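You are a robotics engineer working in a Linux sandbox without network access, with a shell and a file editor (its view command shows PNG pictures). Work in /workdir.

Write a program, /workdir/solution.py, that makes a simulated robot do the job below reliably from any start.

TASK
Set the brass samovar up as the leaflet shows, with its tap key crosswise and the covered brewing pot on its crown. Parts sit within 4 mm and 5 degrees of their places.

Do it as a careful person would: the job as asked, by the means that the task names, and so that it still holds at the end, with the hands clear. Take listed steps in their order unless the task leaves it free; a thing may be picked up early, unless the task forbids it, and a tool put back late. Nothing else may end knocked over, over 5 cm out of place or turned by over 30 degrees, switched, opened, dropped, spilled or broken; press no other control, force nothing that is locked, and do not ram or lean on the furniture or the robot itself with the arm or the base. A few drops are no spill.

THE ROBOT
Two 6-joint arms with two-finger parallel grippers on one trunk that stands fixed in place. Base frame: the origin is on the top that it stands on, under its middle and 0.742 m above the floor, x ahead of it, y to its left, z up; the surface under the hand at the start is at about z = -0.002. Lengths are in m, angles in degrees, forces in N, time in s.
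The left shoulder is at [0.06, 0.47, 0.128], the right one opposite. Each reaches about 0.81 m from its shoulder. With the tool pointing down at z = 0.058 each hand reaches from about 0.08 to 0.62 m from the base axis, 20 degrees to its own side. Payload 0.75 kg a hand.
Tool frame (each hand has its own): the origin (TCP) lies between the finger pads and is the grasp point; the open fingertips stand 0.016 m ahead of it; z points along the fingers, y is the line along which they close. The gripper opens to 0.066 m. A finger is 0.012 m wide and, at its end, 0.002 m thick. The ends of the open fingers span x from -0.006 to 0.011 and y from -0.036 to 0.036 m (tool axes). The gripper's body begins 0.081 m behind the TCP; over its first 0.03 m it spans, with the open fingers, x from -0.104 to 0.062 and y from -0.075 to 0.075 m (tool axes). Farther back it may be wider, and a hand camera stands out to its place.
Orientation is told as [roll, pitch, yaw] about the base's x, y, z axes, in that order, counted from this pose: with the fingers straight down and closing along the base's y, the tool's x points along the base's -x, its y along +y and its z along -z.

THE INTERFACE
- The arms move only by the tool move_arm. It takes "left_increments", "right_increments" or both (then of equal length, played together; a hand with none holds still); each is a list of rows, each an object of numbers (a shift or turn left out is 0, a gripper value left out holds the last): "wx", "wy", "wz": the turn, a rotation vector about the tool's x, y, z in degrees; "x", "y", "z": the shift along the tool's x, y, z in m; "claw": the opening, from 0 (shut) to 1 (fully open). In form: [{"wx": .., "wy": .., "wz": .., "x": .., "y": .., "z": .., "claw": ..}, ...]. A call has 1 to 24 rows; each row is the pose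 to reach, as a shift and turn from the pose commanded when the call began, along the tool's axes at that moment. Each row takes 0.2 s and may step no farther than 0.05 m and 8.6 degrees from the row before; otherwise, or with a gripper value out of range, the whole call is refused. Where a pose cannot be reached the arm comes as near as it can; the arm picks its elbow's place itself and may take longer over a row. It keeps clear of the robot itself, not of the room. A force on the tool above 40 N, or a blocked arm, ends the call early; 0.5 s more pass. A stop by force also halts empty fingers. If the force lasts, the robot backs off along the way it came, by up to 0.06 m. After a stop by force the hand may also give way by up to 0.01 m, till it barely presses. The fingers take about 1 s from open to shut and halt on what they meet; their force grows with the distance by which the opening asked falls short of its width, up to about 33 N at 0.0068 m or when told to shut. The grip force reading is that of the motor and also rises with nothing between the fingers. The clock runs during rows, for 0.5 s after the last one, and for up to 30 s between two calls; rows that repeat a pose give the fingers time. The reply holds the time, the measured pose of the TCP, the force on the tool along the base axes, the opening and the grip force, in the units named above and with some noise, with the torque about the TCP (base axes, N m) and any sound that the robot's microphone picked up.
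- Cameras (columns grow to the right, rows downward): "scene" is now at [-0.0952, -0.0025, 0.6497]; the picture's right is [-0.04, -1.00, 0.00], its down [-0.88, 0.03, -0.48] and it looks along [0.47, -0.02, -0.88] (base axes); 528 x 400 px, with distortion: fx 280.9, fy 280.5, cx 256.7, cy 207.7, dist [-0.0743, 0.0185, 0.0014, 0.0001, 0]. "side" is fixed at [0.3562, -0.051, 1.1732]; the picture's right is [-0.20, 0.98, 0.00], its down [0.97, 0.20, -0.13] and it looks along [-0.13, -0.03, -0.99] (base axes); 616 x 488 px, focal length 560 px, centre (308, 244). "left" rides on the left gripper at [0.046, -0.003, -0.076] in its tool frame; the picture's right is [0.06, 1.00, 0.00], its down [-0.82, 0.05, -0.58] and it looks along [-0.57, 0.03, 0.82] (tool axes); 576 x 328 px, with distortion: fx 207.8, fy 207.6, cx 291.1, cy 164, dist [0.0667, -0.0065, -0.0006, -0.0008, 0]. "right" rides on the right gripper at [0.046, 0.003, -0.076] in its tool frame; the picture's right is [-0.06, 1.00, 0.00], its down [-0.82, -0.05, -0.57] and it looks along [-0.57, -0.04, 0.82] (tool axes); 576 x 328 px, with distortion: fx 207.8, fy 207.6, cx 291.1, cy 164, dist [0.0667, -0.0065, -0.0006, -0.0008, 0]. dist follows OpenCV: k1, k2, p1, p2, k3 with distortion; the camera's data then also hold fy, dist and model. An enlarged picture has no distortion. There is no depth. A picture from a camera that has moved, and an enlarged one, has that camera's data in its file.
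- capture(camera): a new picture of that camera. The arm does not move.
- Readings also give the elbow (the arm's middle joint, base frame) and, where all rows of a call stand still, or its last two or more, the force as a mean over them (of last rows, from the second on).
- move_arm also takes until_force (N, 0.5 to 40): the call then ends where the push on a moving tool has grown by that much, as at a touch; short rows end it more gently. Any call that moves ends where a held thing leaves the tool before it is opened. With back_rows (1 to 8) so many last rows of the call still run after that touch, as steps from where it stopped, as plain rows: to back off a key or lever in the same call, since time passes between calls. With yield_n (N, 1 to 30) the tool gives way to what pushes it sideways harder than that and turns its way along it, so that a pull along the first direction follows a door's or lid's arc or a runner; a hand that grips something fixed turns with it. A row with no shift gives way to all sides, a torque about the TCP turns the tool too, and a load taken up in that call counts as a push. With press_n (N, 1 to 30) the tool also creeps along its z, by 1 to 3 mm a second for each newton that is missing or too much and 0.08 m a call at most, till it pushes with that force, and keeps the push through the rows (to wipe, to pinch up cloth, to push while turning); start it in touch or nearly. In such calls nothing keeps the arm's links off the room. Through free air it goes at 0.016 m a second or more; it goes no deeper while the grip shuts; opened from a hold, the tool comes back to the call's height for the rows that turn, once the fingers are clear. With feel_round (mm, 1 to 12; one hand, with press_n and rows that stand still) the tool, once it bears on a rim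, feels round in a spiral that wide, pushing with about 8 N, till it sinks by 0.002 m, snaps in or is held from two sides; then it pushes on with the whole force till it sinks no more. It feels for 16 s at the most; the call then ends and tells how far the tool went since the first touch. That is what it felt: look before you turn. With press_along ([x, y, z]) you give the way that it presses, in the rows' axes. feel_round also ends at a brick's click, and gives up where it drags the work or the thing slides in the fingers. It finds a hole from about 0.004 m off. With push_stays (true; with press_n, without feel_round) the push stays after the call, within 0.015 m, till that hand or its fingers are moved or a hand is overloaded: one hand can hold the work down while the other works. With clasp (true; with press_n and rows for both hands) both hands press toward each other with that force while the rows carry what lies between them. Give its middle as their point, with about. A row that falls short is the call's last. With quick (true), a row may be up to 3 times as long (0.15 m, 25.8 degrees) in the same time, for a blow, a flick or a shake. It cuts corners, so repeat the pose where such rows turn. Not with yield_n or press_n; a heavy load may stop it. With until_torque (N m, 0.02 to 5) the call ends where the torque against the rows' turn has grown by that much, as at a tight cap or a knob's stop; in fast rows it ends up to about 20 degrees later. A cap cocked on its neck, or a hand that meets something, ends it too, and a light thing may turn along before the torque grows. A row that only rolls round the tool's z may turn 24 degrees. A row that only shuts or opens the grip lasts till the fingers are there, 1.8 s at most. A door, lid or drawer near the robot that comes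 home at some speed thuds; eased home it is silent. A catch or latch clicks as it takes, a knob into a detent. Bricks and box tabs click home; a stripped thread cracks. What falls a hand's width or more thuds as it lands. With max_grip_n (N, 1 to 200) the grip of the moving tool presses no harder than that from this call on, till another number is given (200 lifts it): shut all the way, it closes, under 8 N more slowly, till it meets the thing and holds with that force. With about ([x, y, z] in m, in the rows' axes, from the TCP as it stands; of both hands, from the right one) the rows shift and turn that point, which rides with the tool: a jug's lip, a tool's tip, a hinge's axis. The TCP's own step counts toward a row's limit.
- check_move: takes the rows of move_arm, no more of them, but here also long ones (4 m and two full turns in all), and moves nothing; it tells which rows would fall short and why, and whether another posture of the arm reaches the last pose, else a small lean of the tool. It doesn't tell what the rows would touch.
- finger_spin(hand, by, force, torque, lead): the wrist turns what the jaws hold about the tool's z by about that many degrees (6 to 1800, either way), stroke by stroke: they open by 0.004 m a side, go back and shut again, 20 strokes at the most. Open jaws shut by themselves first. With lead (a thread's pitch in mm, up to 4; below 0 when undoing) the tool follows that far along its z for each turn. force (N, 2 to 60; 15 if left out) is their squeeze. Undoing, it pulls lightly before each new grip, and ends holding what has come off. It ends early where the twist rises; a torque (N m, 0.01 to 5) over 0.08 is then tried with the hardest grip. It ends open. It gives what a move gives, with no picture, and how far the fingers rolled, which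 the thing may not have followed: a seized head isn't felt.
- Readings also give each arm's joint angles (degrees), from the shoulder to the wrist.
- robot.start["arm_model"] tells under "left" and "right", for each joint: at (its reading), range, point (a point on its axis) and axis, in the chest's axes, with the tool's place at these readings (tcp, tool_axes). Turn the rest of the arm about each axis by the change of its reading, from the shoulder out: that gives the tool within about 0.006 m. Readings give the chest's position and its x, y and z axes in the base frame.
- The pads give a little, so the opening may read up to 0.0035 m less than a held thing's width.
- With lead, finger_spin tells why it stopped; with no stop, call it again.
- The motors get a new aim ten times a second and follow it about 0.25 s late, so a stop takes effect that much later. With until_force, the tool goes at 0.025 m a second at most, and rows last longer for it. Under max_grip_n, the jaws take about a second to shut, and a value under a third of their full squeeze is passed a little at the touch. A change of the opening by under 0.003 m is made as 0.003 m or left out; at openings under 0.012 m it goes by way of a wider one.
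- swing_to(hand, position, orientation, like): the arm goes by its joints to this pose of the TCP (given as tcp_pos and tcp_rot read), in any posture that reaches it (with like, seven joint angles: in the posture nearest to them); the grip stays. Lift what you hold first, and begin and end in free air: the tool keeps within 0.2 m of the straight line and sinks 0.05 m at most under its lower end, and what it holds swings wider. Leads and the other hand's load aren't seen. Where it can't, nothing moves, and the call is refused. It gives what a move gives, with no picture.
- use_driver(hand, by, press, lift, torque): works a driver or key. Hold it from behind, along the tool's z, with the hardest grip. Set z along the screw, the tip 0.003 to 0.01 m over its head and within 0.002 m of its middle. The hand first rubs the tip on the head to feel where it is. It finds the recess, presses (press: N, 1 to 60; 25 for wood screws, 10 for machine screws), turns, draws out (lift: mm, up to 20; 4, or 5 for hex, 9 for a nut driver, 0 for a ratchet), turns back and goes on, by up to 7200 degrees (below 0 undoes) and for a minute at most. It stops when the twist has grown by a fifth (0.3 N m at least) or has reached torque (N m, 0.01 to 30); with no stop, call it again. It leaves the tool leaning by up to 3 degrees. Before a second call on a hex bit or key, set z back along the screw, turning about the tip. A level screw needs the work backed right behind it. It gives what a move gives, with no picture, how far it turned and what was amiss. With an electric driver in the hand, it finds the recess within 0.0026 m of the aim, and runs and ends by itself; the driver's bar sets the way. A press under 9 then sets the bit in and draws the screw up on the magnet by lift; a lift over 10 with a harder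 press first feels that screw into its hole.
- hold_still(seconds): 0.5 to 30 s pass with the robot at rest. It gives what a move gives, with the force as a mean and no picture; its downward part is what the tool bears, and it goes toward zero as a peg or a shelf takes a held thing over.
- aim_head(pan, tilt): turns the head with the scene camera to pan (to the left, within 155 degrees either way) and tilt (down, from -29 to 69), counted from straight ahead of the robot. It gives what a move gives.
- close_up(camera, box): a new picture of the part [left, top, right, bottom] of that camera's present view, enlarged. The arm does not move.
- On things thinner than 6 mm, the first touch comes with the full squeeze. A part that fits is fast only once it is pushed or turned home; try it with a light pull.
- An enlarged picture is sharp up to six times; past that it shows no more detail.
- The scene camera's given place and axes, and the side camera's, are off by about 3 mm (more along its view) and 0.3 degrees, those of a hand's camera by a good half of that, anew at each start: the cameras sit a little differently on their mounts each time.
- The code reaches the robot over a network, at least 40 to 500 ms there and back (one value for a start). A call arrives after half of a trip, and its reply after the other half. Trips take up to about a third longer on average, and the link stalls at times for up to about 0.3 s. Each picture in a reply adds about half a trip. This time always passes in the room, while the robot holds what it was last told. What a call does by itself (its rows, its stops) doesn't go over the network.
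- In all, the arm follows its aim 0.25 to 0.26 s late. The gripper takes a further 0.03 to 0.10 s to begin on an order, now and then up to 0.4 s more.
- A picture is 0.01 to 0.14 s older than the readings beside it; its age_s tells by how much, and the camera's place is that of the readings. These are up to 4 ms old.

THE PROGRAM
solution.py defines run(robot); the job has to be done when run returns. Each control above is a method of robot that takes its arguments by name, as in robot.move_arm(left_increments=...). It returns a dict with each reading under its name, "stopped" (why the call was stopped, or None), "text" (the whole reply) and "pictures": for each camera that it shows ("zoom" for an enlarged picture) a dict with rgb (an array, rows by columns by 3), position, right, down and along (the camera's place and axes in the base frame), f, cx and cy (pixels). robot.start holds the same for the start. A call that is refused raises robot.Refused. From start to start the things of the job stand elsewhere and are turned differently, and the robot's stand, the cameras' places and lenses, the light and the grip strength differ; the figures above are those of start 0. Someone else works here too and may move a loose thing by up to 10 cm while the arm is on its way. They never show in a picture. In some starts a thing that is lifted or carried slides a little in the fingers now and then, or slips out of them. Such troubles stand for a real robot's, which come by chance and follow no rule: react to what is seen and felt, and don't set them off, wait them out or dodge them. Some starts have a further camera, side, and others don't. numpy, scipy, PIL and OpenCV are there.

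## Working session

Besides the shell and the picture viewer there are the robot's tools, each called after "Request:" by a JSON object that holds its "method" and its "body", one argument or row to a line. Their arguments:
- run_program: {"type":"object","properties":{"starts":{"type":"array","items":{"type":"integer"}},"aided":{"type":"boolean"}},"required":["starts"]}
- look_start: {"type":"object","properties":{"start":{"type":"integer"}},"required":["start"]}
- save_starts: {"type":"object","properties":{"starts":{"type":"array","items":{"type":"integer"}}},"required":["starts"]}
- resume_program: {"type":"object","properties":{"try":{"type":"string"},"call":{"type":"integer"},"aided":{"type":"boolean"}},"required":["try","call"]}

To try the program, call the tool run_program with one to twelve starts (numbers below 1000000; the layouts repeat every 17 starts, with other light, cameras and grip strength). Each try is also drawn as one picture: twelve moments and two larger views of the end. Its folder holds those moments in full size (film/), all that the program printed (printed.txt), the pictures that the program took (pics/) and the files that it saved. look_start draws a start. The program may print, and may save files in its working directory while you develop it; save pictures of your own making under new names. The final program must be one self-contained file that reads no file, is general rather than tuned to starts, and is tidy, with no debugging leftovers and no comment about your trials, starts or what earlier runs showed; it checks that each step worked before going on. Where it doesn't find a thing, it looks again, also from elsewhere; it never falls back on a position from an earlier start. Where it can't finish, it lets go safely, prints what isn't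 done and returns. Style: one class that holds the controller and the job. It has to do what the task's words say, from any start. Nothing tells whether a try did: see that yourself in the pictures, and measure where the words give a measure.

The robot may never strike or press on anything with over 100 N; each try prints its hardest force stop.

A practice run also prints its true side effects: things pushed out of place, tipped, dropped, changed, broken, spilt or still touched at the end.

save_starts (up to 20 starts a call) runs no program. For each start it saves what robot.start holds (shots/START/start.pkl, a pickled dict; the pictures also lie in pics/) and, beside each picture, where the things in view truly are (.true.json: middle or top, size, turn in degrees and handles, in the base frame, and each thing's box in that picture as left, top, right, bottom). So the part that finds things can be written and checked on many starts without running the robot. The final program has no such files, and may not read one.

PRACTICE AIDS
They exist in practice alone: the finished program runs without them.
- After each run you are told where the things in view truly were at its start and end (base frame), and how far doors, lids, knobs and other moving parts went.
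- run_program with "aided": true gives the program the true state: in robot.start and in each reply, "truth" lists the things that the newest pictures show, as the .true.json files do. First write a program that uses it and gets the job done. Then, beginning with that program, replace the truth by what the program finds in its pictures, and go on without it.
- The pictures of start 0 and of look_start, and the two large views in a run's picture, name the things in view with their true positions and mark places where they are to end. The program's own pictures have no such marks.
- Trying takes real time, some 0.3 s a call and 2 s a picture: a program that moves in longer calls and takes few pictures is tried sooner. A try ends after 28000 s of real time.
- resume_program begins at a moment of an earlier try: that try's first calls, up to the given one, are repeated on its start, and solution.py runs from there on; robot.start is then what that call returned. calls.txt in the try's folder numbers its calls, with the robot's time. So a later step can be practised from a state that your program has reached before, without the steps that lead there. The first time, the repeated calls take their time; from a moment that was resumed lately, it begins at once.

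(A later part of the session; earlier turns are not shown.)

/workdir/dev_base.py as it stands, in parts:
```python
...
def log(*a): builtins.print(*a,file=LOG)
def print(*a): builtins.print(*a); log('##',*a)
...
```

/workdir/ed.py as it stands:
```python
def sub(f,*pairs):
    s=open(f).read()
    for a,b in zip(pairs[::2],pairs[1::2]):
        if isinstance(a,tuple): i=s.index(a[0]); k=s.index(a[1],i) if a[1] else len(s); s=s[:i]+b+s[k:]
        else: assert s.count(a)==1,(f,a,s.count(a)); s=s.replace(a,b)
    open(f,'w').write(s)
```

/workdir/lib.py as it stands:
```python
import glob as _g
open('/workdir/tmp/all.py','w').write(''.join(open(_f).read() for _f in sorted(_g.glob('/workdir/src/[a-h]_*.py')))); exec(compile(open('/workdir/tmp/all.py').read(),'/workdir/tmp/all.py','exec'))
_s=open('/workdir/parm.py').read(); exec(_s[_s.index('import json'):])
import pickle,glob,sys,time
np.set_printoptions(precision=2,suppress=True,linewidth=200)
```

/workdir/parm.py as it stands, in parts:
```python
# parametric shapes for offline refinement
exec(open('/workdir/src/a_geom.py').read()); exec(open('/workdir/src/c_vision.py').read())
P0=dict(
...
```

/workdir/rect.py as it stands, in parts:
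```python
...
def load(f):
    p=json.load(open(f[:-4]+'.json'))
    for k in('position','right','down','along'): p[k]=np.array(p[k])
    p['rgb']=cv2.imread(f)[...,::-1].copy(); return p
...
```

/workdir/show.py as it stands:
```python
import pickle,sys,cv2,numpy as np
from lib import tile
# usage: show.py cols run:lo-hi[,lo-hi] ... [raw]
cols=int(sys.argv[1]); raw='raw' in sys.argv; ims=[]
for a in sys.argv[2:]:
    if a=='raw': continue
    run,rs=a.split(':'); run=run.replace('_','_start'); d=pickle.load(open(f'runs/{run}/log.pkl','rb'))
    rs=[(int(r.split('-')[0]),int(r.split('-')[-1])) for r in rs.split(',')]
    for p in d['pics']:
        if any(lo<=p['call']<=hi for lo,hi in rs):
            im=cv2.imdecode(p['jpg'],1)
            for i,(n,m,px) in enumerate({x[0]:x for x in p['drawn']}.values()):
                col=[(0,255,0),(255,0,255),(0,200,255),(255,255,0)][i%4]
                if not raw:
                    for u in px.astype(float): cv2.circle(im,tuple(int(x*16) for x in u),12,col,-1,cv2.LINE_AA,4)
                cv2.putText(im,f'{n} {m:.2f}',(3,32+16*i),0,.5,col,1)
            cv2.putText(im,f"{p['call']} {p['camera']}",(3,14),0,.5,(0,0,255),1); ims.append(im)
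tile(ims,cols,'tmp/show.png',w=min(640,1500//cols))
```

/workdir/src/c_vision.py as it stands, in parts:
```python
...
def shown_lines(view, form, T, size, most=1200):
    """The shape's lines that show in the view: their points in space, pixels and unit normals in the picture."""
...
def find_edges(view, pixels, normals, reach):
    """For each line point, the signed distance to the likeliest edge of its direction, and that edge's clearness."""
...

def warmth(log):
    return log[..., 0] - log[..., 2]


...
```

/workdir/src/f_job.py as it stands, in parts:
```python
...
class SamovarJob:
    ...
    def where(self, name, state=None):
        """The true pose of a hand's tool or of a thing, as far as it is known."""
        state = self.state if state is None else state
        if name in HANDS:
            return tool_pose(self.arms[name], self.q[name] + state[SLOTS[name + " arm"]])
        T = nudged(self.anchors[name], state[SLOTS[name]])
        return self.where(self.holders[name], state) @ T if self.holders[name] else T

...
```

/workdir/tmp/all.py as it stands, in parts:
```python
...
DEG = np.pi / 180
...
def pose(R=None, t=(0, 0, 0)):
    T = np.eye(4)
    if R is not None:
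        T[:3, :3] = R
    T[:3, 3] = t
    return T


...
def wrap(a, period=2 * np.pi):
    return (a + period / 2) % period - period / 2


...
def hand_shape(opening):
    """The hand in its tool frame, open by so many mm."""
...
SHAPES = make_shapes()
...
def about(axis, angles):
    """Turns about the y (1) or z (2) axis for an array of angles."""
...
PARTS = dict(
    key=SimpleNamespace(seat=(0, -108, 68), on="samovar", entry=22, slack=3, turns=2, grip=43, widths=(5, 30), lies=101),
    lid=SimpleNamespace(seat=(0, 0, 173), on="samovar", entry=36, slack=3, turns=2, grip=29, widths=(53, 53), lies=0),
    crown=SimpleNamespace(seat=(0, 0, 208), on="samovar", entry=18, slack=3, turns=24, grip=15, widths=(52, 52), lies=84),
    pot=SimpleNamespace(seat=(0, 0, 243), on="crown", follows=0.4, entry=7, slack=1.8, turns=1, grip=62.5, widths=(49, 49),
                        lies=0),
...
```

```bash
cd /workdir; for s in 1 3 7; do echo == $s; grep -v '     see\|   examined\|     lower' runs/014_start$s/log.txt | grep -i 'pot\|cpu\|##' | cut -c1-190; done; ls runs/014_start1/film
```

```text
== 1
FOUND pot [29 t=10] at [ 406.1 -297.    33.6] yaw=-9 tilt=0 size=0.944 err=[-4.9 -5.  -0.4] yaw=-0 tilt=0/0
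PLAN key [44 t=10] cost=5.3 left heading=270 tilt=20 spot=None turn=180
PLAN lid [96 t=177] cost=4.8 left heading=0 tilt=-20 spot=None turn=180
PLAN crown [153 t=248] cost=4.9 right heading=90 tilt=50 spot=None turn=30
PLAN pot [210 t=321] cost=4.0 right heading=105 tilt=70 spot=None turn=0
  gripped pot [218 t=342] width=46.1 force=29.1 off=[-1.   0.9  1.1  0.4  0.1  0. ]
## Setback: the right arm was stopped (stopped in row 4 (right hand): the held thing left the tool; the commanded pose is now the measured one).
FOUND pot [239 t=354] at [ 389.  -331.    31.4] yaw=82 tilt=23 size=0.942 err=[-3.  -6.   0.4] yaw=91 tilt=23/23
PLAN pot [241 t=354] cost=3.6 right heading=15 tilt=-60 spot=None turn=0
  gripped pot [251 t=388] width=46.4 force=28.5 off=[ 0.5 -2.1 -0.8 -0.7  0.4 -0.1]
  entry pot [271 t=415] [-0.2 -0.4  9.8 -0.1  0.5 -0. ] size=0.942
  down pot [272 t=417] [ 1.3  0.5  0.4  0.4  0.2 -0.1] size=0.942
  seen pot [275 t=417] [ 1.7 -0.1  0.4 -0.1 -0.1 -3.2] size=0.942
  released pot [279 t=423] [ 1.4 -0.2  0.5 -0.3 -0.1 -3.5] size=0.942
PLAN pot [294 t=434] cost=3.5 right heading=0 tilt=-70 spot=None turn=0
  gripped pot [308 t=466] width=47.5 force=28.6 off=[-0.4  0.2  0.4  0.4  0.4 -0. ]
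  entry pot [331 t=494] [-0.5  0.1  9.8 -0.2  0.1 -0. ] size=0.942
  down pot [332 t=496] [-0.6 -0.9  0.1 -0.  -0.   0. ] size=0.942
  seen pot [335 t=496] [-0.7 -0.6  0.2 -0.1 -0.2 -0.6] size=0.942
  released pot [339 t=502] [-1.1 -0.4  0.1 -0.2 -0.1 -1.1] size=0.943
PLAN cover [355 t=514] cost=6.9 right heading=90 tilt=-70 spot=None turn=210
    MISS pot     right  [389 t=570] m=0.59 n=230 chi=1 d=[-0.   0.3  0.4  0.4 -0.2 -1.   0.1] err=[ 2.  -6.8  1.2] yaw=87 tilt=0/0
    MISS pot     scene  [402 t=584] m=0.57 n=327 chi=0 d=[-0.1 -0.1 -0.1 -0.   0.1 -0.   0.1] err=[ 1.9 -6.7  1.3] yaw=87 tilt=0/0
## The samovar is set up.
final pot 1.2mm 1.2deg [ 0.7 -0.9  0.2  0.  -0.  -1.2]
cpu 224 pics 260
== 3
FOUND pot [30 t=8] at [377.9 -79.3  34.4] yaw=120 tilt=0 size=0.968 err=[0.9 3.7 1.4] yaw=-112 tilt=0/0
PLAN key [45 t=8] cost=5.2 left heading=0 tilt=10 spot=None turn=0
PLAN lid [100 t=211] cost=4.3 left heading=165 tilt=-10 spot=None turn=0
PLAN crown [154 t=289] cost=5.3 left heading=255 tilt=-10 spot=None turn=30
PLAN pot [208 t=373] cost=10.2 left heading=240 tilt=60 spot=None turn=105
  gripped pot [223 t=414] width=48.1 force=32.6 off=[ 1.   0.4  0.2  0.4 -0.7 -0. ]
    MISS pot     left   [225 t=416] m=0.59 n=307 chi=0 d=[ 0.1  0.9 -0.3 -0.   0.3 -2.  -0. ] err=[-3.5  1.5  1.2] yaw=-112 tilt=1/1
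    MISS pot     left   [232 t=430] m=0.57 n=300 chi=2 d=[-0.3  0.   1.  -0.1 -0.2  4.3  0. ] err=[-3.4  0.8 -2.5] yaw=-114 tilt=0/0
    MISS pot     left   [237 t=436] m=0.54 n=303 chi=2 d=[-0.1  0.2 -0.8  0.   0.3  1.1 -0.1] err=[-3.1  0.8  1.2] yaw=-111 tilt=0/0
    MISS pot     left   [242 t=441] m=0.56 n=307 chi=1 d=[-0.2  0.1 -0.6 -0.   0.2  0.6 -0.1] err=[-2.   0.3  0.5] yaw=-111 tilt=0/0
  entry pot [243 t=441] [-0.1 -0.2  9.9 -0.2  0.1  0. ] size=0.967
  down pot [244 t=446] [-0.3 -0.5 -0.  -0.6 -0.1  0.1] size=0.967
    MISS pot     left   [246 t=446] m=0.58 n=288 chi=3 d=[-0.1 -0.6 -0.3 -0.   0.1  5.6  0.2] err=[-2.3  0.2  0.3] yaw=-110 tilt=1/0
  seen pot [247 t=446] [-0.2 -0.6 -0.  -0.6 -0.   3.8] size=0.967
  released pot [251 t=453] [-0.4 -0.5  0.1 -0.4  0.2  3.5] size=0.967
PLAN pot [265 t=460] cost=3.4 left heading=165 tilt=-60 spot=None turn=0
  gripped pot [276 t=490] width=48.6 force=32.5 off=[ 0.9  0.4  0.2  0.2 -0.3  0.4]
  entry pot [297 t=527] [ 0.7  0.4 10.3 -0.2 -0.1  0.9] size=0.967
  down pot [298 t=529] [ 0.5 -0.3 -0.3 -0.6 -0.1  1. ] size=0.967
  seen pot [301 t=529] [ 0.6 -0.1 -0.3 -0.3 -0.   2.5] size=0.967
  released pot [305 t=537] [ 0.6  0.  -0.1  0.   0.1  1.3] size=0.967
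PLAN cover [322 t=550] cost=14.7 right heading=75 tilt=-10 spot=[ 280. -180.    2.] turn=315
PLAN cover [367 t=614] cost=7.1 left heading=180 tilt=-40 spot=None turn=345
    MISS pot     left   [398 t=684] m=0.28 n=114 chi=0 d=[ 0.   0.1 -0.1 -0.3  0.3  0.  -0.1] err=[-4.4 -0.5 -0.5] yaw=-108 tilt=0/0
    MISS pot     left   [402 t=690] m=0.28 n=126 chi=1 d=[ 0.2  0.4  0.1  0.2  0.  -0.1  0.2] err=[-4.4 -0.5 -0.4] yaw=-108 tilt=0/0
    MISS pot     left   [408 t=699] m=0.40 n=143 chi=5 d=[ 1.1  0.4  0.3  0.5 -1.9  2.1  0.2] err=[-3.4  0.5 -0.4] yaw=-108 tilt=0/0
    MISS pot     scene  [409 t=699] m=0.56 n=295 chi=1 d=[-0.3 -0.   0.   0.2  0.1  0.7  0.2] err=[-3.4  0.5 -0.4] yaw=-108 tilt=0/0
    MISS pot     left   [412 t=707] m=0.57 n=260 chi=3 d=[ 0.8  0.8 -0.2  1.1 -0.6  0.6  0.2] err=[-4.6  0.4 -0.5] yaw=-108 tilt=0/0
    MISS pot     scene  [413 t=707] m=0.54 n=316 chi=1 d=[-0.6 -0.4 -0.2 -0.5  0.6 -0.1  0.2] err=[-4.3  0.4 -0.4] yaw=-108 tilt=1/0
    MISS pot     scene  [426 t=721] m=0.54 n=312 chi=1 d=[-0.3 -0.3 -0.2 -0.5  0.4  0.   0.1] err=[-4.4  0.4 -0.4] yaw=-108 tilt=1/0
## The samovar is set up.
final pot 1.0mm 1.5deg [-0.2  1.   0.   0.1  0.3  1.4]
cpu 230 pics 279
== 7
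FOUND pot [31 t=11] at [ 316.1 -261.    35. ] yaw=58 tilt=0 size=0.947 err=[-0.9 -0.   1. ] yaw=172 tilt=0/0
PLAN key [53 t=11] cost=5.1 left heading=270 tilt=20 spot=None turn=180
PLAN lid [106 t=226] cost=4.8 left heading=135 tilt=-20 spot=None turn=0
## Setback: the lid is no longer where it was.
PLAN lid [137 t=262] cost=4.9 left heading=345 tilt=-20 spot=None turn=180
PLAN crown [189 t=350] cost=4.7 right heading=315 tilt=40 spot=None turn=225
PLAN pot [243 t=433] cost=4.8 right heading=0 tilt=-30 spot=None turn=0
  gripped pot [257 t=469] width=47.4 force=21.0 off=[ 0.2 -0.6  0.3 -0.1  0.   0.5]
  entry pot [277 t=501] [ 0.4 -0.8 10.3 -0.1  0.2  0.1] size=0.947
  down pot [278 t=503] [-0.5 -1.   0.1  0.1  0.1  0.1] size=0.947
  seen pot [281 t=503] [-0.4 -1.4  0.2 -0.  -0.   0.1] size=0.947
  released pot [285 t=510] [-0.5 -1.2  0.2  0.1 -0.   0.3] size=0.947
PLAN cover [301 t=523] cost=8.0 right heading=345 tilt=-40 spot=None turn=300
    MISS pot     side   [331 t=586] m=0.57 n=199 chi=1 d=[-0.   0.2  0.2  0.2  0.   0.3  0.1] err=[-5.6 -0.3 -0.1] yaw=-180 tilt=0/0
    MISS pot     side   [335 t=591] m=0.52 n=196 chi=0 d=[-0.2 -0.   0.  -0.   0.4  0.   0.1] err=[-5.6 -0.3 -0.1] yaw=-180 tilt=0/0
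    MISS pot     side   [344 t=605] m=0.53 n=206 chi=2 d=[-0.8 -0.4  0.6 -0.5  0.9  0.1  0.1] err=[-5.3 -0.2 -0.1] yaw=179 tilt=0/0
    MISS pot     right  [347 t=613] m=0.56 n=222 chi=1 d=[ 0.1 -0.3  0.7 -0.3 -0.2  0.7 -0.1] err=[-5.5 -0.3 -0.1] yaw=179 tilt=0/0
    MISS pot     scene  [360 t=626] m=0.59 n=341 chi=2 d=[ 0.1 -0.1 -0.6 -0.1 -0.2 -0.6  0.3] err=[-5.6 -0.3  0.3] yaw=-180 tilt=0/0
## The samovar is set up.
final pot 1.3mm 1.7deg [ 0.8 -1.   0.2 -0.1  0.3  1.7]
cpu 224 pics 240
00_0s.png
01_35s.png
02_56s.png
03_109s.png
04_145s.png
05_187s.png
06_222s.png
07_275s.png
08_339s.png
09_421s.png
10_496s.png
11_589s.png
```

View /workdir/runs/014_start1/film.png

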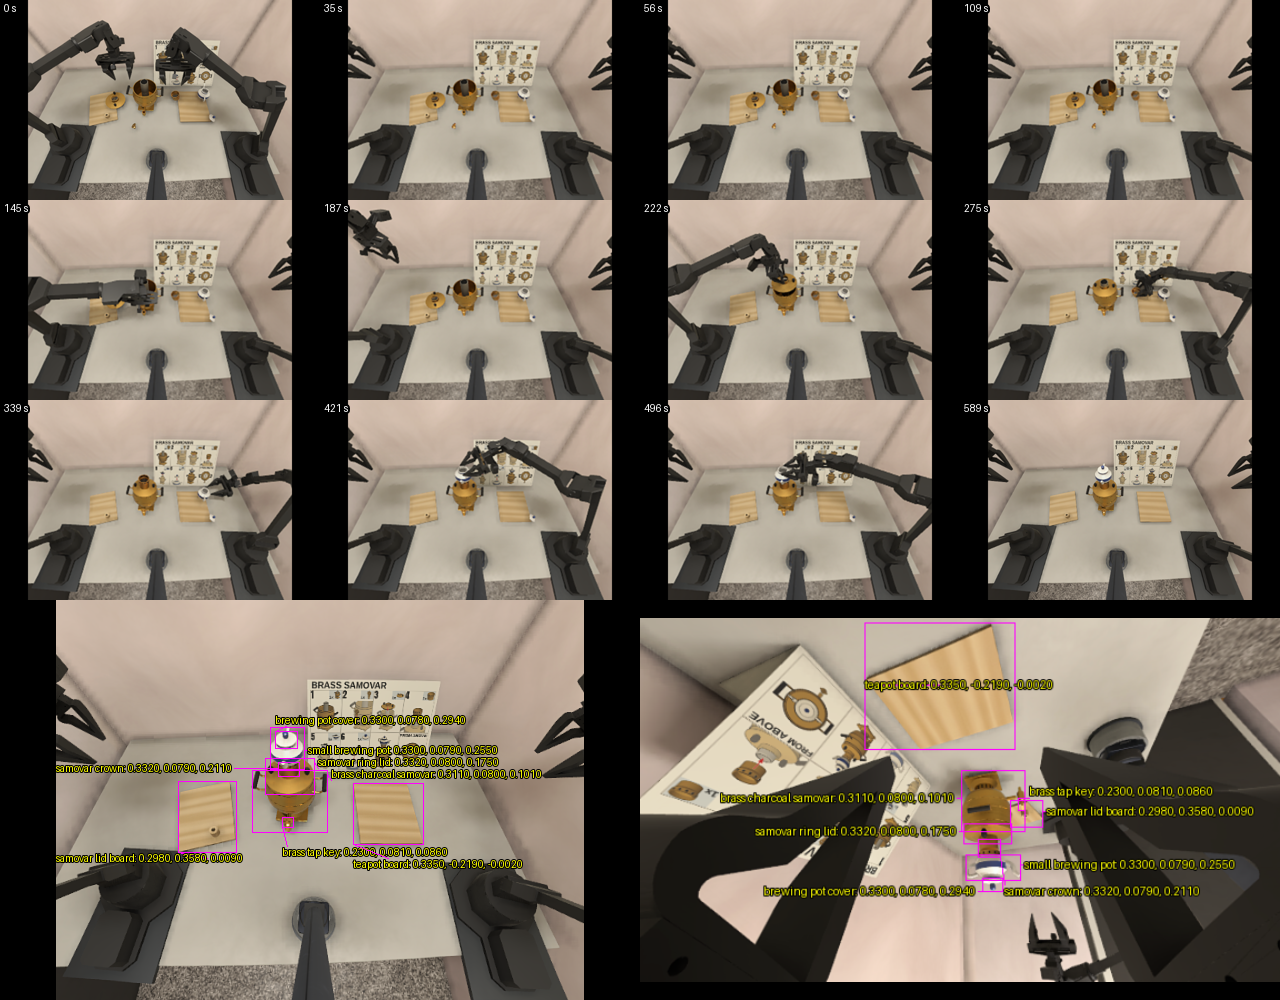

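```bash
cd /workdir && python - <<'E'
from ed import sub
sub('src/c_vision.py','''def warmth(log):''','''def support(view, form, T, size):
    """By how many the shape's lines that lie on an edge outnumber those that do not."""
    _, pixels, normals = shown_lines(view, form, T, size, most=3000)
    if not len(pixels):
        return 0.0
    offset, clear = find_edges(view, pixels, normals, 4)
    return float((np.minimum(3 * clear, 1) * np.exp(-(offset / 3) ** 2) - 0.35).sum())


def warmth(log):''')
E
cat > rep.py <<'E'
from lib import *
def views_of(run,name=None,lo=0,hi=1e9):
    d=pickle.load(open(f"runs/{run.replace('_','_start')}/log.pkl",'rb'))
    for p in d['pics']:
        fs=[f for f in p['fits'] if f['name']==name]
        if not fs or not lo<=p['call']<=hi: continue
        f=fs[-1]; rgb=cv2.imdecode(p['jpg'],1)[...,::-1].copy()
        v=SimpleNamespace(T=f['T'],f=p['f'],c=p['c'],size=p['size'],cast=p['cast'],rgb=rgb,maps={},mask=None,camera=p['camera'],call=p['call'],log=np.log(cv2.GaussianBlur(rgb.astype(np.float32),(0,0),.8)+20),
            screens=[(SHAPES[k] if isinstance(k,str) else hand_shape(k),T,z) for k,T,z in f['screens']])
        yield v,f
E
cat > t23.py <<'E'
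from rep import *
for run,name in [a.split(':') for a in sys.argv[1:]]:
    out=[]; t0=time.time()
    for v,f in list(views_of(run,name))[::2]:
        yaws=np.arange(0,360//PARTS[name].turns,3); sc=np.array([support(v,SHAPES[name],f['found']@pose(about(2,y*DEG)),f['size']) for y in yaws]); sc-=np.median(sc)
        b=sc.argmax(); far=abs(wrap(yaws-yaws[b],360/PARTS[name].turns))>20; b2=np.where(far,sc,-1e9).argmax()
        out.append(f'{v.call}{v.camera[:2]} {yaws[b]}:{sc[b]:.0f}/{sc[b2]:.0f}')
    print(run,name,f'{(time.time()-t0)/len(out):.1f}s',' | '.join(out))
E
(OMP_NUM_THREADS=1 python t23.py 014_1:pot 014_3:pot > tmp/a.txt 2>&1 &  OMP_NUM_THREADS=1 python t23.py 014_7:pot 014_7:lid > tmp/b.txt 2>&1; wait); cat tmp/a.txt tmp/b.txt; python show.py 3 014_7:29-31 014_3:28-30
```

```text
014_1 pot 0.8s 26sc 0:81/29 | 28ri 0:83/10 | 93sc 0:81/29 | 207sc 0:83/30 | 212ri 0:68/13 | 220ri 0:57/16 | 236sc 264:90/23 | 238ri 267:79/43 | 243ri 267:76/12 | 253ri 267:25/18 | 260ri 270:28/16 | 262le 270:69/14 | 266sc 270:38/15 | 270sc 270:41/15 | 275sc 273:42/18 | 279sc 273:57/19 | 291le 273:79/15 | 300ri 273:66/18 | 310ri 273:16/15 | 314ri 255:17/15 | 316sc 273:24/20 | 320le 273:69/22 | 324le 273:71/27 | 335sc 273:33/12 | 339sc 273:53/24 | 351le 273:78/12 | 374le 273:68/15 | 382le 273:70/14 | 389ri 273:28/13 | 402sc 273:59/23
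014_3 pot 0.7s 25sc 333:7/4 | 27sc 111:51/23 | 29ri 111:58/21 | 97sc 111:59/22 | 205sc 111:62/22 | 212si 111:57/30 | 217le 111:29/14 | 226si 114:31/22 | 233sc 111:74/14 | 237le 111:42/15 | 239si 111:41/19 | 243sc 111:72/16 | 247sc 108:59/12 | 251sc 108:69/17 | 262si 108:29/26 | 271le 108:42/9 | 278le 111:19/16 | 286le 108:24/16 | 288sc 108:34/27 | 292si 111:30/22 | 296si 108:50/25 | 301si 108:38/20 | 305sc 108:69/34 | 317si 108:72/24 | 363si 108:69/21 | 395ri 108:69/13 | 399sc 108:52/27 | 403sc 108:53/26 | 409sc 108:48/21 | 413sc 108:60/26 | 426sc 108:77/32
014_7 pot 0.7s 28sc 213:4/3 | 30si 189:43/38 | 103sc 189:57/11 | 185sc 189:57/9 | 241si 186:55/38 | 248ri 189:45/34 | 259ri 180:43/40 | 264ri 180:28/28 | 266si 180:18/14 | 270le 0:42/41 | 274le 180:46/41 | 281le 180:38/37 | 285sc 180:48/15 | 297si 180:54/22 | 327le 180:42/31 | 335si 180:38/15 | 347ri 180:54/11 | 360sc 180:93/13
014_7 lid 0.3s 24sc 0:49/10 | 26le 0:57/7 | 101sc 0:47/8 | 108le 0:12/4 | 112le 21:9/7 | 114ri 51:5/4 | 116sc 0:5/4 | 118le 9:9/8 | 120ri 57:7/5 | 131si 0:16/3 | 133ri 0:60/11 | 143le 0:20/7 | 148sc 0:25/5 | 155ri 0:47/18 | 159le 0:24/7 | 163le 0:25/6 | 170le 0:26/7 | 174le 0:18/6 | 182si 0:15/3 | 235sc 0:33/4 | 292sc 0:32/6 | 356sc 0:32/5
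```

View /workdir/tmp/show.png

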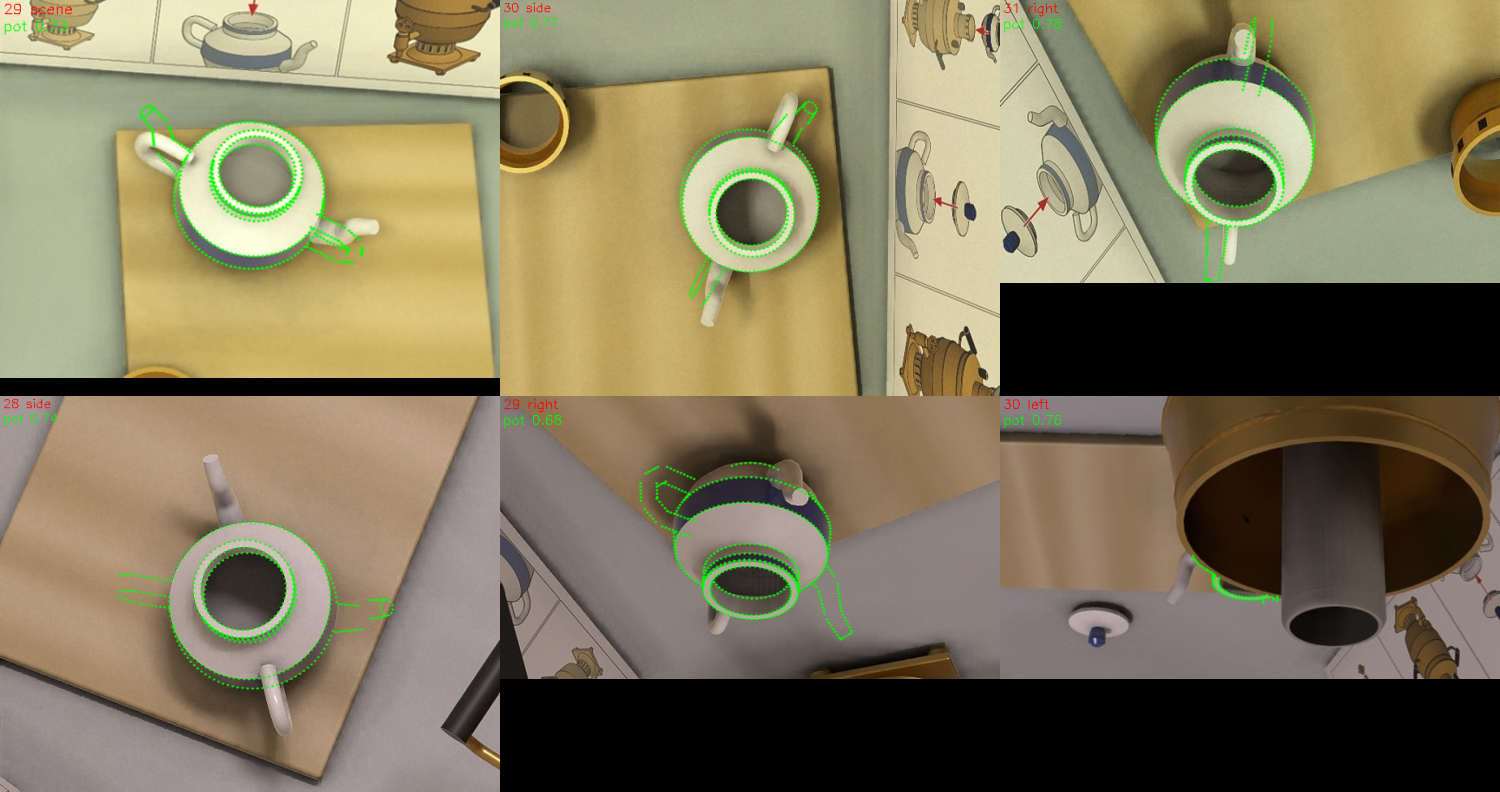

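```bash
cd /workdir && wc -l src/*.py && cat src/a_geom.py src/b_shapes.py | cut -c1-200
```

```text
  223 src/a_geom.py
   72 src/b_shapes.py
  231 src/c_vision.py
   98 src/d_arm.py
  106 src/e_task.py
  393 src/f_job.py
  109 src/g_find.py
  285 src/h_work.py
    4 src/z_run.py
 1521 total
from copy import deepcopy
from functools import lru_cache
from itertools import product
from types import SimpleNamespace

import cv2
import numpy as np
from scipy.spatial import ConvexHull, KDTree
from scipy.spatial.transform import Rotation

MM = 1e-3
DEG = np.pi / 180
X, Y, Z = np.eye(3)


# ---------------------------------------------------------------- poses

def unit(v):
    v = np.asarray(v, float)
    return v / (np.linalg.norm(v, axis=-1, keepdims=True) + 1e-12)


def turn(vector):
    return cv2.Rodrigues(np.asarray(vector, float).reshape(3))[0]


def turn_of(R):
    return Rotation.from_matrix(R[:3, :3]).as_rotvec()


def pose(R=None, t=(0, 0, 0)):
    T = np.eye(4)
    if R is not None:
        T[:3, :3] = R
    T[:3, 3] = t
    return T


def inverse(T):
    return pose(T[:3, :3].T, -T[:3, :3].T @ T[:3, 3])


def carry(T, points):
    return np.asarray(points, float) @ T[:3, :3].T + T[:3, 3]


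def nudged(T, step):
    """T shifted by step[:3] and turned about its own origin by step[3:6], along the outer axes."""
    return pose(turn(step[3:6]) @ T[:3, :3], T[:3, 3] + step[:3])


def gap(A, B):
    """The step that takes B to A."""
    return np.r_[A[:3, 3] - B[:3, 3], turn_of(A[:3, :3] @ B[:3, :3].T)]


def swing(a, b):
    """The least turn that takes direction a to direction b."""
    a, b = unit(a), unit(b)
    axis = np.cross(a, b)
    if np.linalg.norm(axis) < 1e-9:
        axis = np.cross(a, X if abs(a[0]) < 0.9 else Y)
    return turn(unit(axis) * angle(a, b))


def angle(a, b):
    return float(np.arccos(np.clip(unit(a) @ unit(b), -1, 1)))


def heading(v):
    return float(np.arctan2(v[1], v[0]))


def wrap(a, period=2 * np.pi):
    return (a + period / 2) % period - period / 2


# ---------------------------------------------------------------- shapes

BRASS, WHITE, BLUE, BLACK, OTHER = range(5)


def lathe(profile, rings, colour, at=(0, 0, 0), axis=Z, step=2.0):
    """A turned piece. profile is [(r, z)] in mm, running up its outside; rings are the corners that show as lines."""
    F, at = swing(Z, axis), np.asarray(at, float)
    colours = colour if isinstance(colour, list) else [colour] * (len(profile) - 1)
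    piece = SimpleNamespace(cones=[], blocks=[], edges=[], skin=[])
    for (r0, z0), (r1, z1), c in zip(profile, profile[1:], colours):
        z1 = z1 if abs(z1 - z0) > 0.02 else z0 + 0.02
        piece.cones.append(np.r_[at, F.ravel(), r0, z0, r1, z1, step])
        n = int(np.pi * (r0 + r1) * np.hypot(r1 - r0, z1 - z0) / (2.5 * step) ** 2) + 1
        k = np.arange(n)
        u, a = 0.15 + 0.7 * (k + 0.5) / n, k * 2.39996
        out = np.c_[np.cos(a), np.sin(a), 0 * a]
        points = out * (r0 + u * (r1 - r0))[:, None] + np.outer(z0 + u * (z1 - z0), Z)
        normals = unit(out * (z1 - z0) - Z * (r1 - r0))
        piece.skin.append(np.c_[points @ F.T + at, normals @ F.T, np.full(n, c)])
    for ring in rings:
        r, z = profile[ring] if isinstance(ring, int) else ring
        a = np.linspace(0, 2 * np.pi, max(12, 4 * round(np.pi * round(r) / step / 2)), endpoint=False)
        points = np.c_[r * np.cos(a), r * np.sin(a), z + 0 * a]
        piece.edges.append(np.c_[points @ F.T + at, np.c_[-np.sin(a), np.cos(a), 0 * a] @ F.T])
    return piece


def rod(a, b, r, colour, rings=(), r_end=None, step=2.0):
    a, b = np.asarray(a, float), np.asarray(b, float)
    h = np.linalg.norm(b - a)
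    return lathe([(0, 0), (r, 0), (r_end or r, h), (0, h)], rings, colour, a, b - a, step)


def wire(*corners, step=2.0):
    """Lines from corner to corner."""
    piece = SimpleNamespace(cones=[], blocks=[], edges=[], skin=[])
    for a, b in zip(np.array(corners[:-1], float), np.array(corners[1:], float)):
        count = max(2, round(np.linalg.norm(b - a) / step))
        piece.edges.append(np.c_[a + np.outer((np.arange(count) + 0.5) / count, b - a), np.tile(unit(b - a), (count, 1))])
    return piece


def block(points, colour=BLACK, step=25.0):
    """The convex hull of the points."""
    points = np.asarray(points, float)
    hull = ConvexHull(points)
    skin = [np.c_[points, np.zeros((len(points), 3)), np.full(len(points), OTHER)]]
    for (a, b, c), plane in zip(points[hull.simplices], hull.equations):
        k = np.arange(round(np.linalg.norm(np.cross(b - a, c - a)) / 2 / step ** 2))
        u, v = np.sqrt((k + 0.5) / max(len(k), 1)), (k * 0.618 + 0.3) % 1
        skin.append(np.c_[a + np.outer(u, b - a) + np.outer(u * v, c - b), np.tile([*plane[:3], colour], (len(k), 1))])
    return SimpleNamespace(cones=[], blocks=[np.unique(hull.equations.round(4), axis=0)], edges=[], skin=skin)


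def box(xs, ys, zs):
    return block(list(product(xs, ys, zs)))


def plate(corners, half, colour, holes=(), step=2.0):
    """A convex plate. corners lie in its middle plane, and half leads from there to one face."""
    corners, half = np.asarray(corners, float), np.asarray(half, float)
    piece = block([*(corners + half), *(corners - half)], colour, 2.5 * step)
    for face in (half, -half):
        piece.edges += wire(*(corners + face), corners[0] + face, step=step).edges
        for centre, r in holes:
            piece.edges += lathe([(r, 0)], [0], colour, centre + face, half, step).edges
    for corner in corners:
        piece.edges += wire(corner - half, corner + half, step=step).edges
    return piece


def shape(*pieces):
    """Joins pieces. Lengths stay in mm at the nominal size."""
    def joined(field, width):
        rows = [np.atleast_2d(row) for piece in pieces for row in getattr(piece, field)]
        return np.vstack(rows) if rows else np.zeros((0, width))

    cones, skin = joined("cones", 17), joined("skin", 7)
    r0, z0, r1, z1, step = cones[:, 12:].T
    counts = np.where(abs(z1 - z0) > 0.5, np.maximum(1, np.round(np.hypot(r1 - r0, z1 - z0) / step)), 0).astype(int)
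    hull = np.vstack([joined("edges", 6)[:, :3], skin[:, :3]])
    middle = (hull.min(0) + hull.max(0)) / 2
    return SimpleNamespace(
        at=cones[:, :3], axes=cones[:, 3:12].reshape(-1, 3, 3), r0=r0, z0=z0, dr=r1 - r0, dz=z1 - z0,
        flank=np.repeat(np.arange(len(cones)), counts),
        flank_u=np.concatenate([(np.arange(n) + 0.5) / max(n, 1) for n in counts] + [[]]),
        blocks=[b for piece in pieces for b in piece.blocks], edges=joined("edges", 6), skin=skin, hull=hull,
        middle=middle, radius=np.linalg.norm(hull - middle, axis=1).max())


def hidden(form, points, eye, margin=0.8):
    """Which points the shape hides from the eye; all in the shape's own frame."""
    rays = eye - points
    length = np.linalg.norm(rays, axis=1)
    rays = rays / length[:, None]
    out = np.zeros(len(points), bool)
    if not (np.linalg.norm(np.cross(form.middle - eye, rays), axis=1) < form.radius).any():
        return out
    if len(form.at):
        axes = form.axes.transpose(1, 2, 0).reshape(3, -1)
        o = (points @ axes).reshape(len(points), 3, -1) - np.einsum("ni,nij->jn", form.at, form.axes)
        d = (rays @ axes).reshape(len(points), 3, -1)
        slope = form.dr / form.dz
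        r, rd = form.r0 + slope * (o[:, 2] - form.z0), slope * d[:, 2]
        a = d[:, 0] ** 2 + d[:, 1] ** 2 - rd ** 2 + 1e-12
        b = o[:, 0] * d[:, 0] + o[:, 1] * d[:, 1] - r * rd
        square = b * b - a * (o[:, 0] ** 2 + o[:, 1] ** 2 - r * r)
        root = np.sqrt(np.maximum(square, 0))
        for t in ((-b - root) / a, (-b + root) / a):
            u = (o[:, 2] + t * d[:, 2] - form.z0) / form.dz
            out |= ((square > 0) & (t > margin) & (t < length[:, None]) & (u >= 0) & (u <= 1)).any(1)
    for planes in form.blocks:
        if (planes[:, :3] @ eye + planes[:, 3]).max() > 2:
            speed = rays @ planes[:, :3].T + 1e-12
            t = -(points @ planes[:, :3].T + planes[:, 3]) / speed
            enter = np.maximum(np.where(speed < 0, t, -np.inf).max(1), margin / 4)
            out |= enter < np.minimum(np.where(speed > 0, t, np.inf).min(1), length)
    return out


def outline(form, eye):
    """Points and directions of the shape's lines as seen from the eye, and where to test whether they show."""
    i, u = form.flank, form.flank_u
    e = np.einsum("ni,nij->nj", eye - form.at[i], form.axes[i])
    cos = (form.r0[i] + form.dr[i] / form.dz[i] * (e[:, 2] - form.z0[i])) / (np.hypot(e[:, 0], e[:, 1]) + 1e-9)
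    keep = np.tile((abs(cos) < 0.97) & (form.dz[i] > 0), 2)
    half = np.arccos(np.clip(cos, -1, 1))
    a = (np.tile(np.arctan2(e[:, 1], e[:, 0]), 2) + np.r_[half, -half])[keep]
    i, u = np.tile(i, 2)[keep], np.tile(u, 2)[keep]
    out = form.axes[i, :, 0] * np.cos(a)[:, None] + form.axes[i, :, 1] * np.sin(a)[:, None]
    up, dr, dz = form.axes[i, :, 2], form.dr[i, None], form.dz[i, None]
    points = form.at[i] + out * (form.r0[i, None] + u[:, None] * dr) + up * (form.z0[i, None] + u[:, None] * dz)
    return (np.vstack([form.edges[:, :3], points]), np.vstack([form.edges[:, 3:], unit(out * dr + up * dz)]),
            np.vstack([form.edges[:, :3], points + 0.1 * unit(out * dz - up * dr)]))


def distance(form, T, points, far=0.1):
    """How near the blocks of a full-size shape come to the points, up to far."""
    local = (points - T[:3, 3]) @ T[:3, :3] / MM
    local = local[((local - form.middle) ** 2).sum(1) < (form.radius + far / MM) ** 2].T
    return min((planes[:, :3] @ local + planes[:, 3:]).max(0).min(initial=far / MM) for planes in form.blocks) * MM


def corners_of(form, T, size=1.0):
    return carry(T, form.hull * size * MM)


def make_shapes():
    """The things at their nominal size. The samovar's tap points along -y, and the pot's spout along x."""
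    both = (1, -1)
    body = [
        lathe([(0, 13), (43, 13), (31, 21), (31, 43), (59, 63), (73, 99.6), (75, 129.6), (67, 166.5), (66, 167),
               (66, 180), (62.8, 180), (62.8, 166), (70, 128), (52, 67), (0, 67)], [5, 6, 7, 9, 10], BRASS, step=4),
        lathe([(21.3, 67), (21.3, 223), (19.8, 226.2), (18.5, 226.2), (18.5, 67)], [2, 3], OTHER, step=2.5),
        lathe([(0, 46), (4, 46), (5, 58), (10.4, 66), (10.4, 90), (6.8, 90), (6.8, 67), (0, 67)], [4, 5], BRASS,
              at=(0, -108, 0), step=1.5),
        rod((0, -60, 78), (0, -95, 78), 5.8, BRASS, step=3),
        plate([(-51.3, -51.3, 10.5), (51.3, -51.3, 10.5), (51.3, 51.3, 10.5), (-51.3, 51.3, 10.5)], (0, 0, 2.5), BRASS, step=6),
        *[rod((100 * s, -28.8, 152), (100 * s, 28.8, 152), 6.6, BLACK, (1, 2), step=2.5) for s in both],
        *[rod((66 * s, 25 * t, 142), (88 * s, 25 * t, 142), 2.8, BRASS, step=6) for s in both for t in both]]
    key = [
        lathe([(0, 0), (4, 0), (5.4, 3), (5.4, 22), (8.95, 22), (8.95, 25), (5, 28), (0, 28)], [1, 4, 5], BRASS, step=1.2),
        plate([(-5.2, 0, 28), (5.2, 0, 28), (15, 0, 36), (15, 0, 48), (0, 0, 58), (-15, 0, 48), (-15, 0, 36)],
              (0, -2.5, 0), BRASS, [((7, 0, 41), 3.9), ((-7, 0, 41), 3.9), ((0, 0, 50), 2.9)], step=1.5)]
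    lid = [
        lathe([(57, 7), (57, 0), (60, 0), (60, 7), (67.9, 7), (67.9, 10), (26.45, 20), (26.45, 35), (22.45, 35),
               (22.45, 17), (57, 7)], [2, 4, 5, 6, 7, 8, 9], BRASS, step=3),
        *[lathe([(5, 13), (7.75, 21), (7.75, 32.5), (4.5, 37), (0, 37)], [0, 3], BLACK, at=(50 * s, 0, 0)) for s in both]]
    crown = [lathe([(22.4, 0), (25.8, 0), (25.8, 22), (29, 29), (29, 42), (26, 42), (26, 29), (22.4, 22), (22.4, 0)],
                   [0, 1, 3, 4, 5, 6, 7], BRASS)]
    spout = [((40, 0, 23.6), 7.2), ((55.5, 0, 31.6), 5.7), ((59.8, 0, 50), 4.7), ((70, 0, 60), 3.9)]
    handle = [(-38, 0, 47.6), (-56.6, 0, 51.4), (-65.1, 0, 46.7), (-66.6, 0, 34.5), (-58.7, 0, 24.5), (-40, 0, 21.2)]
    pot = [
        lathe([(0, 0), (22.8, 0), (22.8, 5.3), (34, 12), (41.5, 27), (40, 41.8), (24.5, 55), (24.5, 61), (24.5, 64.8),
               (24.5, 66), (20.8, 66), (20.8, 55), (37, 40), (30, 12), (0, 8)], [1, 4, 5, 6, 7, 8, 9, 10, 11],
              [WHITE] * 4 + [BLUE, WHITE, WHITE, BLUE, WHITE, WHITE] + [OTHER] * 4, step=2.5),
        *[rod(a, b, r, WHITE, (2,) if b == spout[-1][0] else (), r_end) for (a, r), (b, r_end) in zip(spout, spout[1:])],
        *[rod(a, b, 3.9, WHITE) for a, b in zip(handle, handle[1:])]]
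    cover = [lathe([(0, 0), (17.5, 0), (20, 3.4), (20, 7), (25.45, 7), (25.45, 10), (6, 15), (7.3, 18.5), (7.3, 27),
                    (4, 30), (0, 30)], [1, 4, 5, 6, 8, 9], [WHITE] * 6 + [BLUE] * 4, step=1.5)]
    up, out = np.array([0, 0.502, 0.865]), np.array([0, -0.865, 0.502])
    prints = [(-151, 194, 26, BRASS), (50, 60, 24, BRASS), (150.5, 72.5, 32, BRASS), (151, 201, 15, BRASS),
              (120, 283, 12, WHITE), (185, 200, 12, WHITE), (-185, 85, 12, WHITE), (-20, 70, 12, WHITE)]
    leaflet = [
        plate([u * X + v * up + 6 * Z for u, v in ((-210, 0), (210, 0), (210, 301), (-210, 301))], 0.5 * out, OTHER, step=6),
        *[lathe([(r, 0.6), (0, 0.7)], [0] * (r > 30), colour, u * X + v * up + 6 * Z, out, 3) for u, v, r, colour in prints]]
    peg = [lathe([(0, 0), (13.6, 0), (13.6, 24), (6, 24), (6, 4), (0, 4)], [1, 2, 3], [BRASS] * 3 + [OTHER] * 2, step=1.5)]
    fingers = [line for s in both for line in (
        wire((8, 33.2 * s, 15.7), (-1.3, 32.9 * s, 14.7), (-24, 39.3 * s, -43.4), step=1.5),
        wire((8.3, 34.6 * s, 15.1), (18.5, 49.9 * s, -28.5), step=1.5))]
    upper_arm = [box((-20, 20), (-20, 20), (120, 270)), box((-22, 80), (-42, 42), (265, 325))]
    forearm = [box((-18, 18), (-18, 18), (0, 160)), box((-24, 24), (-32, 32), (150, 305))]
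    stand = [rod((0, 0, 0), (0, 0, 105), 52, BLACK, step=6), rod((0, 0, 105), (-190, 0, 560), 19, BLACK, step=6),
             box((-190, -80), (-65, 65), (600, 710))]
    for y in (470, -470):
        stand += [rod((60, y, 0), (60, y, 150), 68, BLACK, step=6), box((-140, 160), (y - 100, y + 100), (0, 12)),
                  box((-130, 0), (y - 50, y + 50), (12, 65))]
    return {name: shape(*pieces) for name, pieces in dict(
        samovar=body, key=key, lid=lid, crown=crown, pot=pot, cover=cover, leaflet=leaflet, peg=peg, fingers=fingers,
        upper_arm=upper_arm, forearm=forearm, stand=stand).items()}


@lru_cache(None)
def hand_shape(opening):
    """The hand in its tool frame, open by so many mm."""
    finger = np.array([(8, 0, 15.7), (-1.3, 0, 14.7), (8, 2.5, 15.7), (-1.3, 2.5, 14.7), (22, 6.1, -40), (22, 23, -40),
                       (-27.5, 7.5, -53), (-27.5, 25, -53), (-20, 8.7, -64), (-20, 25, -64), (22, 8.7, -64), (22, 25, -64)])
    pieces = [box((-37, 29), (-75, 75), (-106, -76)), box((38, 60), (-12, 12), (-95, -72)),
              box((-117, -40), (-22, 22), (-139, -92)), box((-40, 35), (-35, 35), (-230, -100))]
    for s in (1, -1):
        span = s * (opening / 2 + np.array([6, 27]))
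        pieces += [block((finger + (0, opening / 2, 0)) * (1, s, 1)), box((18, 30), span, (-64, -40)),
                   box((-20, 18), span - s * np.array([10, 0]), (-80, -64))]
    return shape(*pieces)


SHAPES = make_shapes()
```

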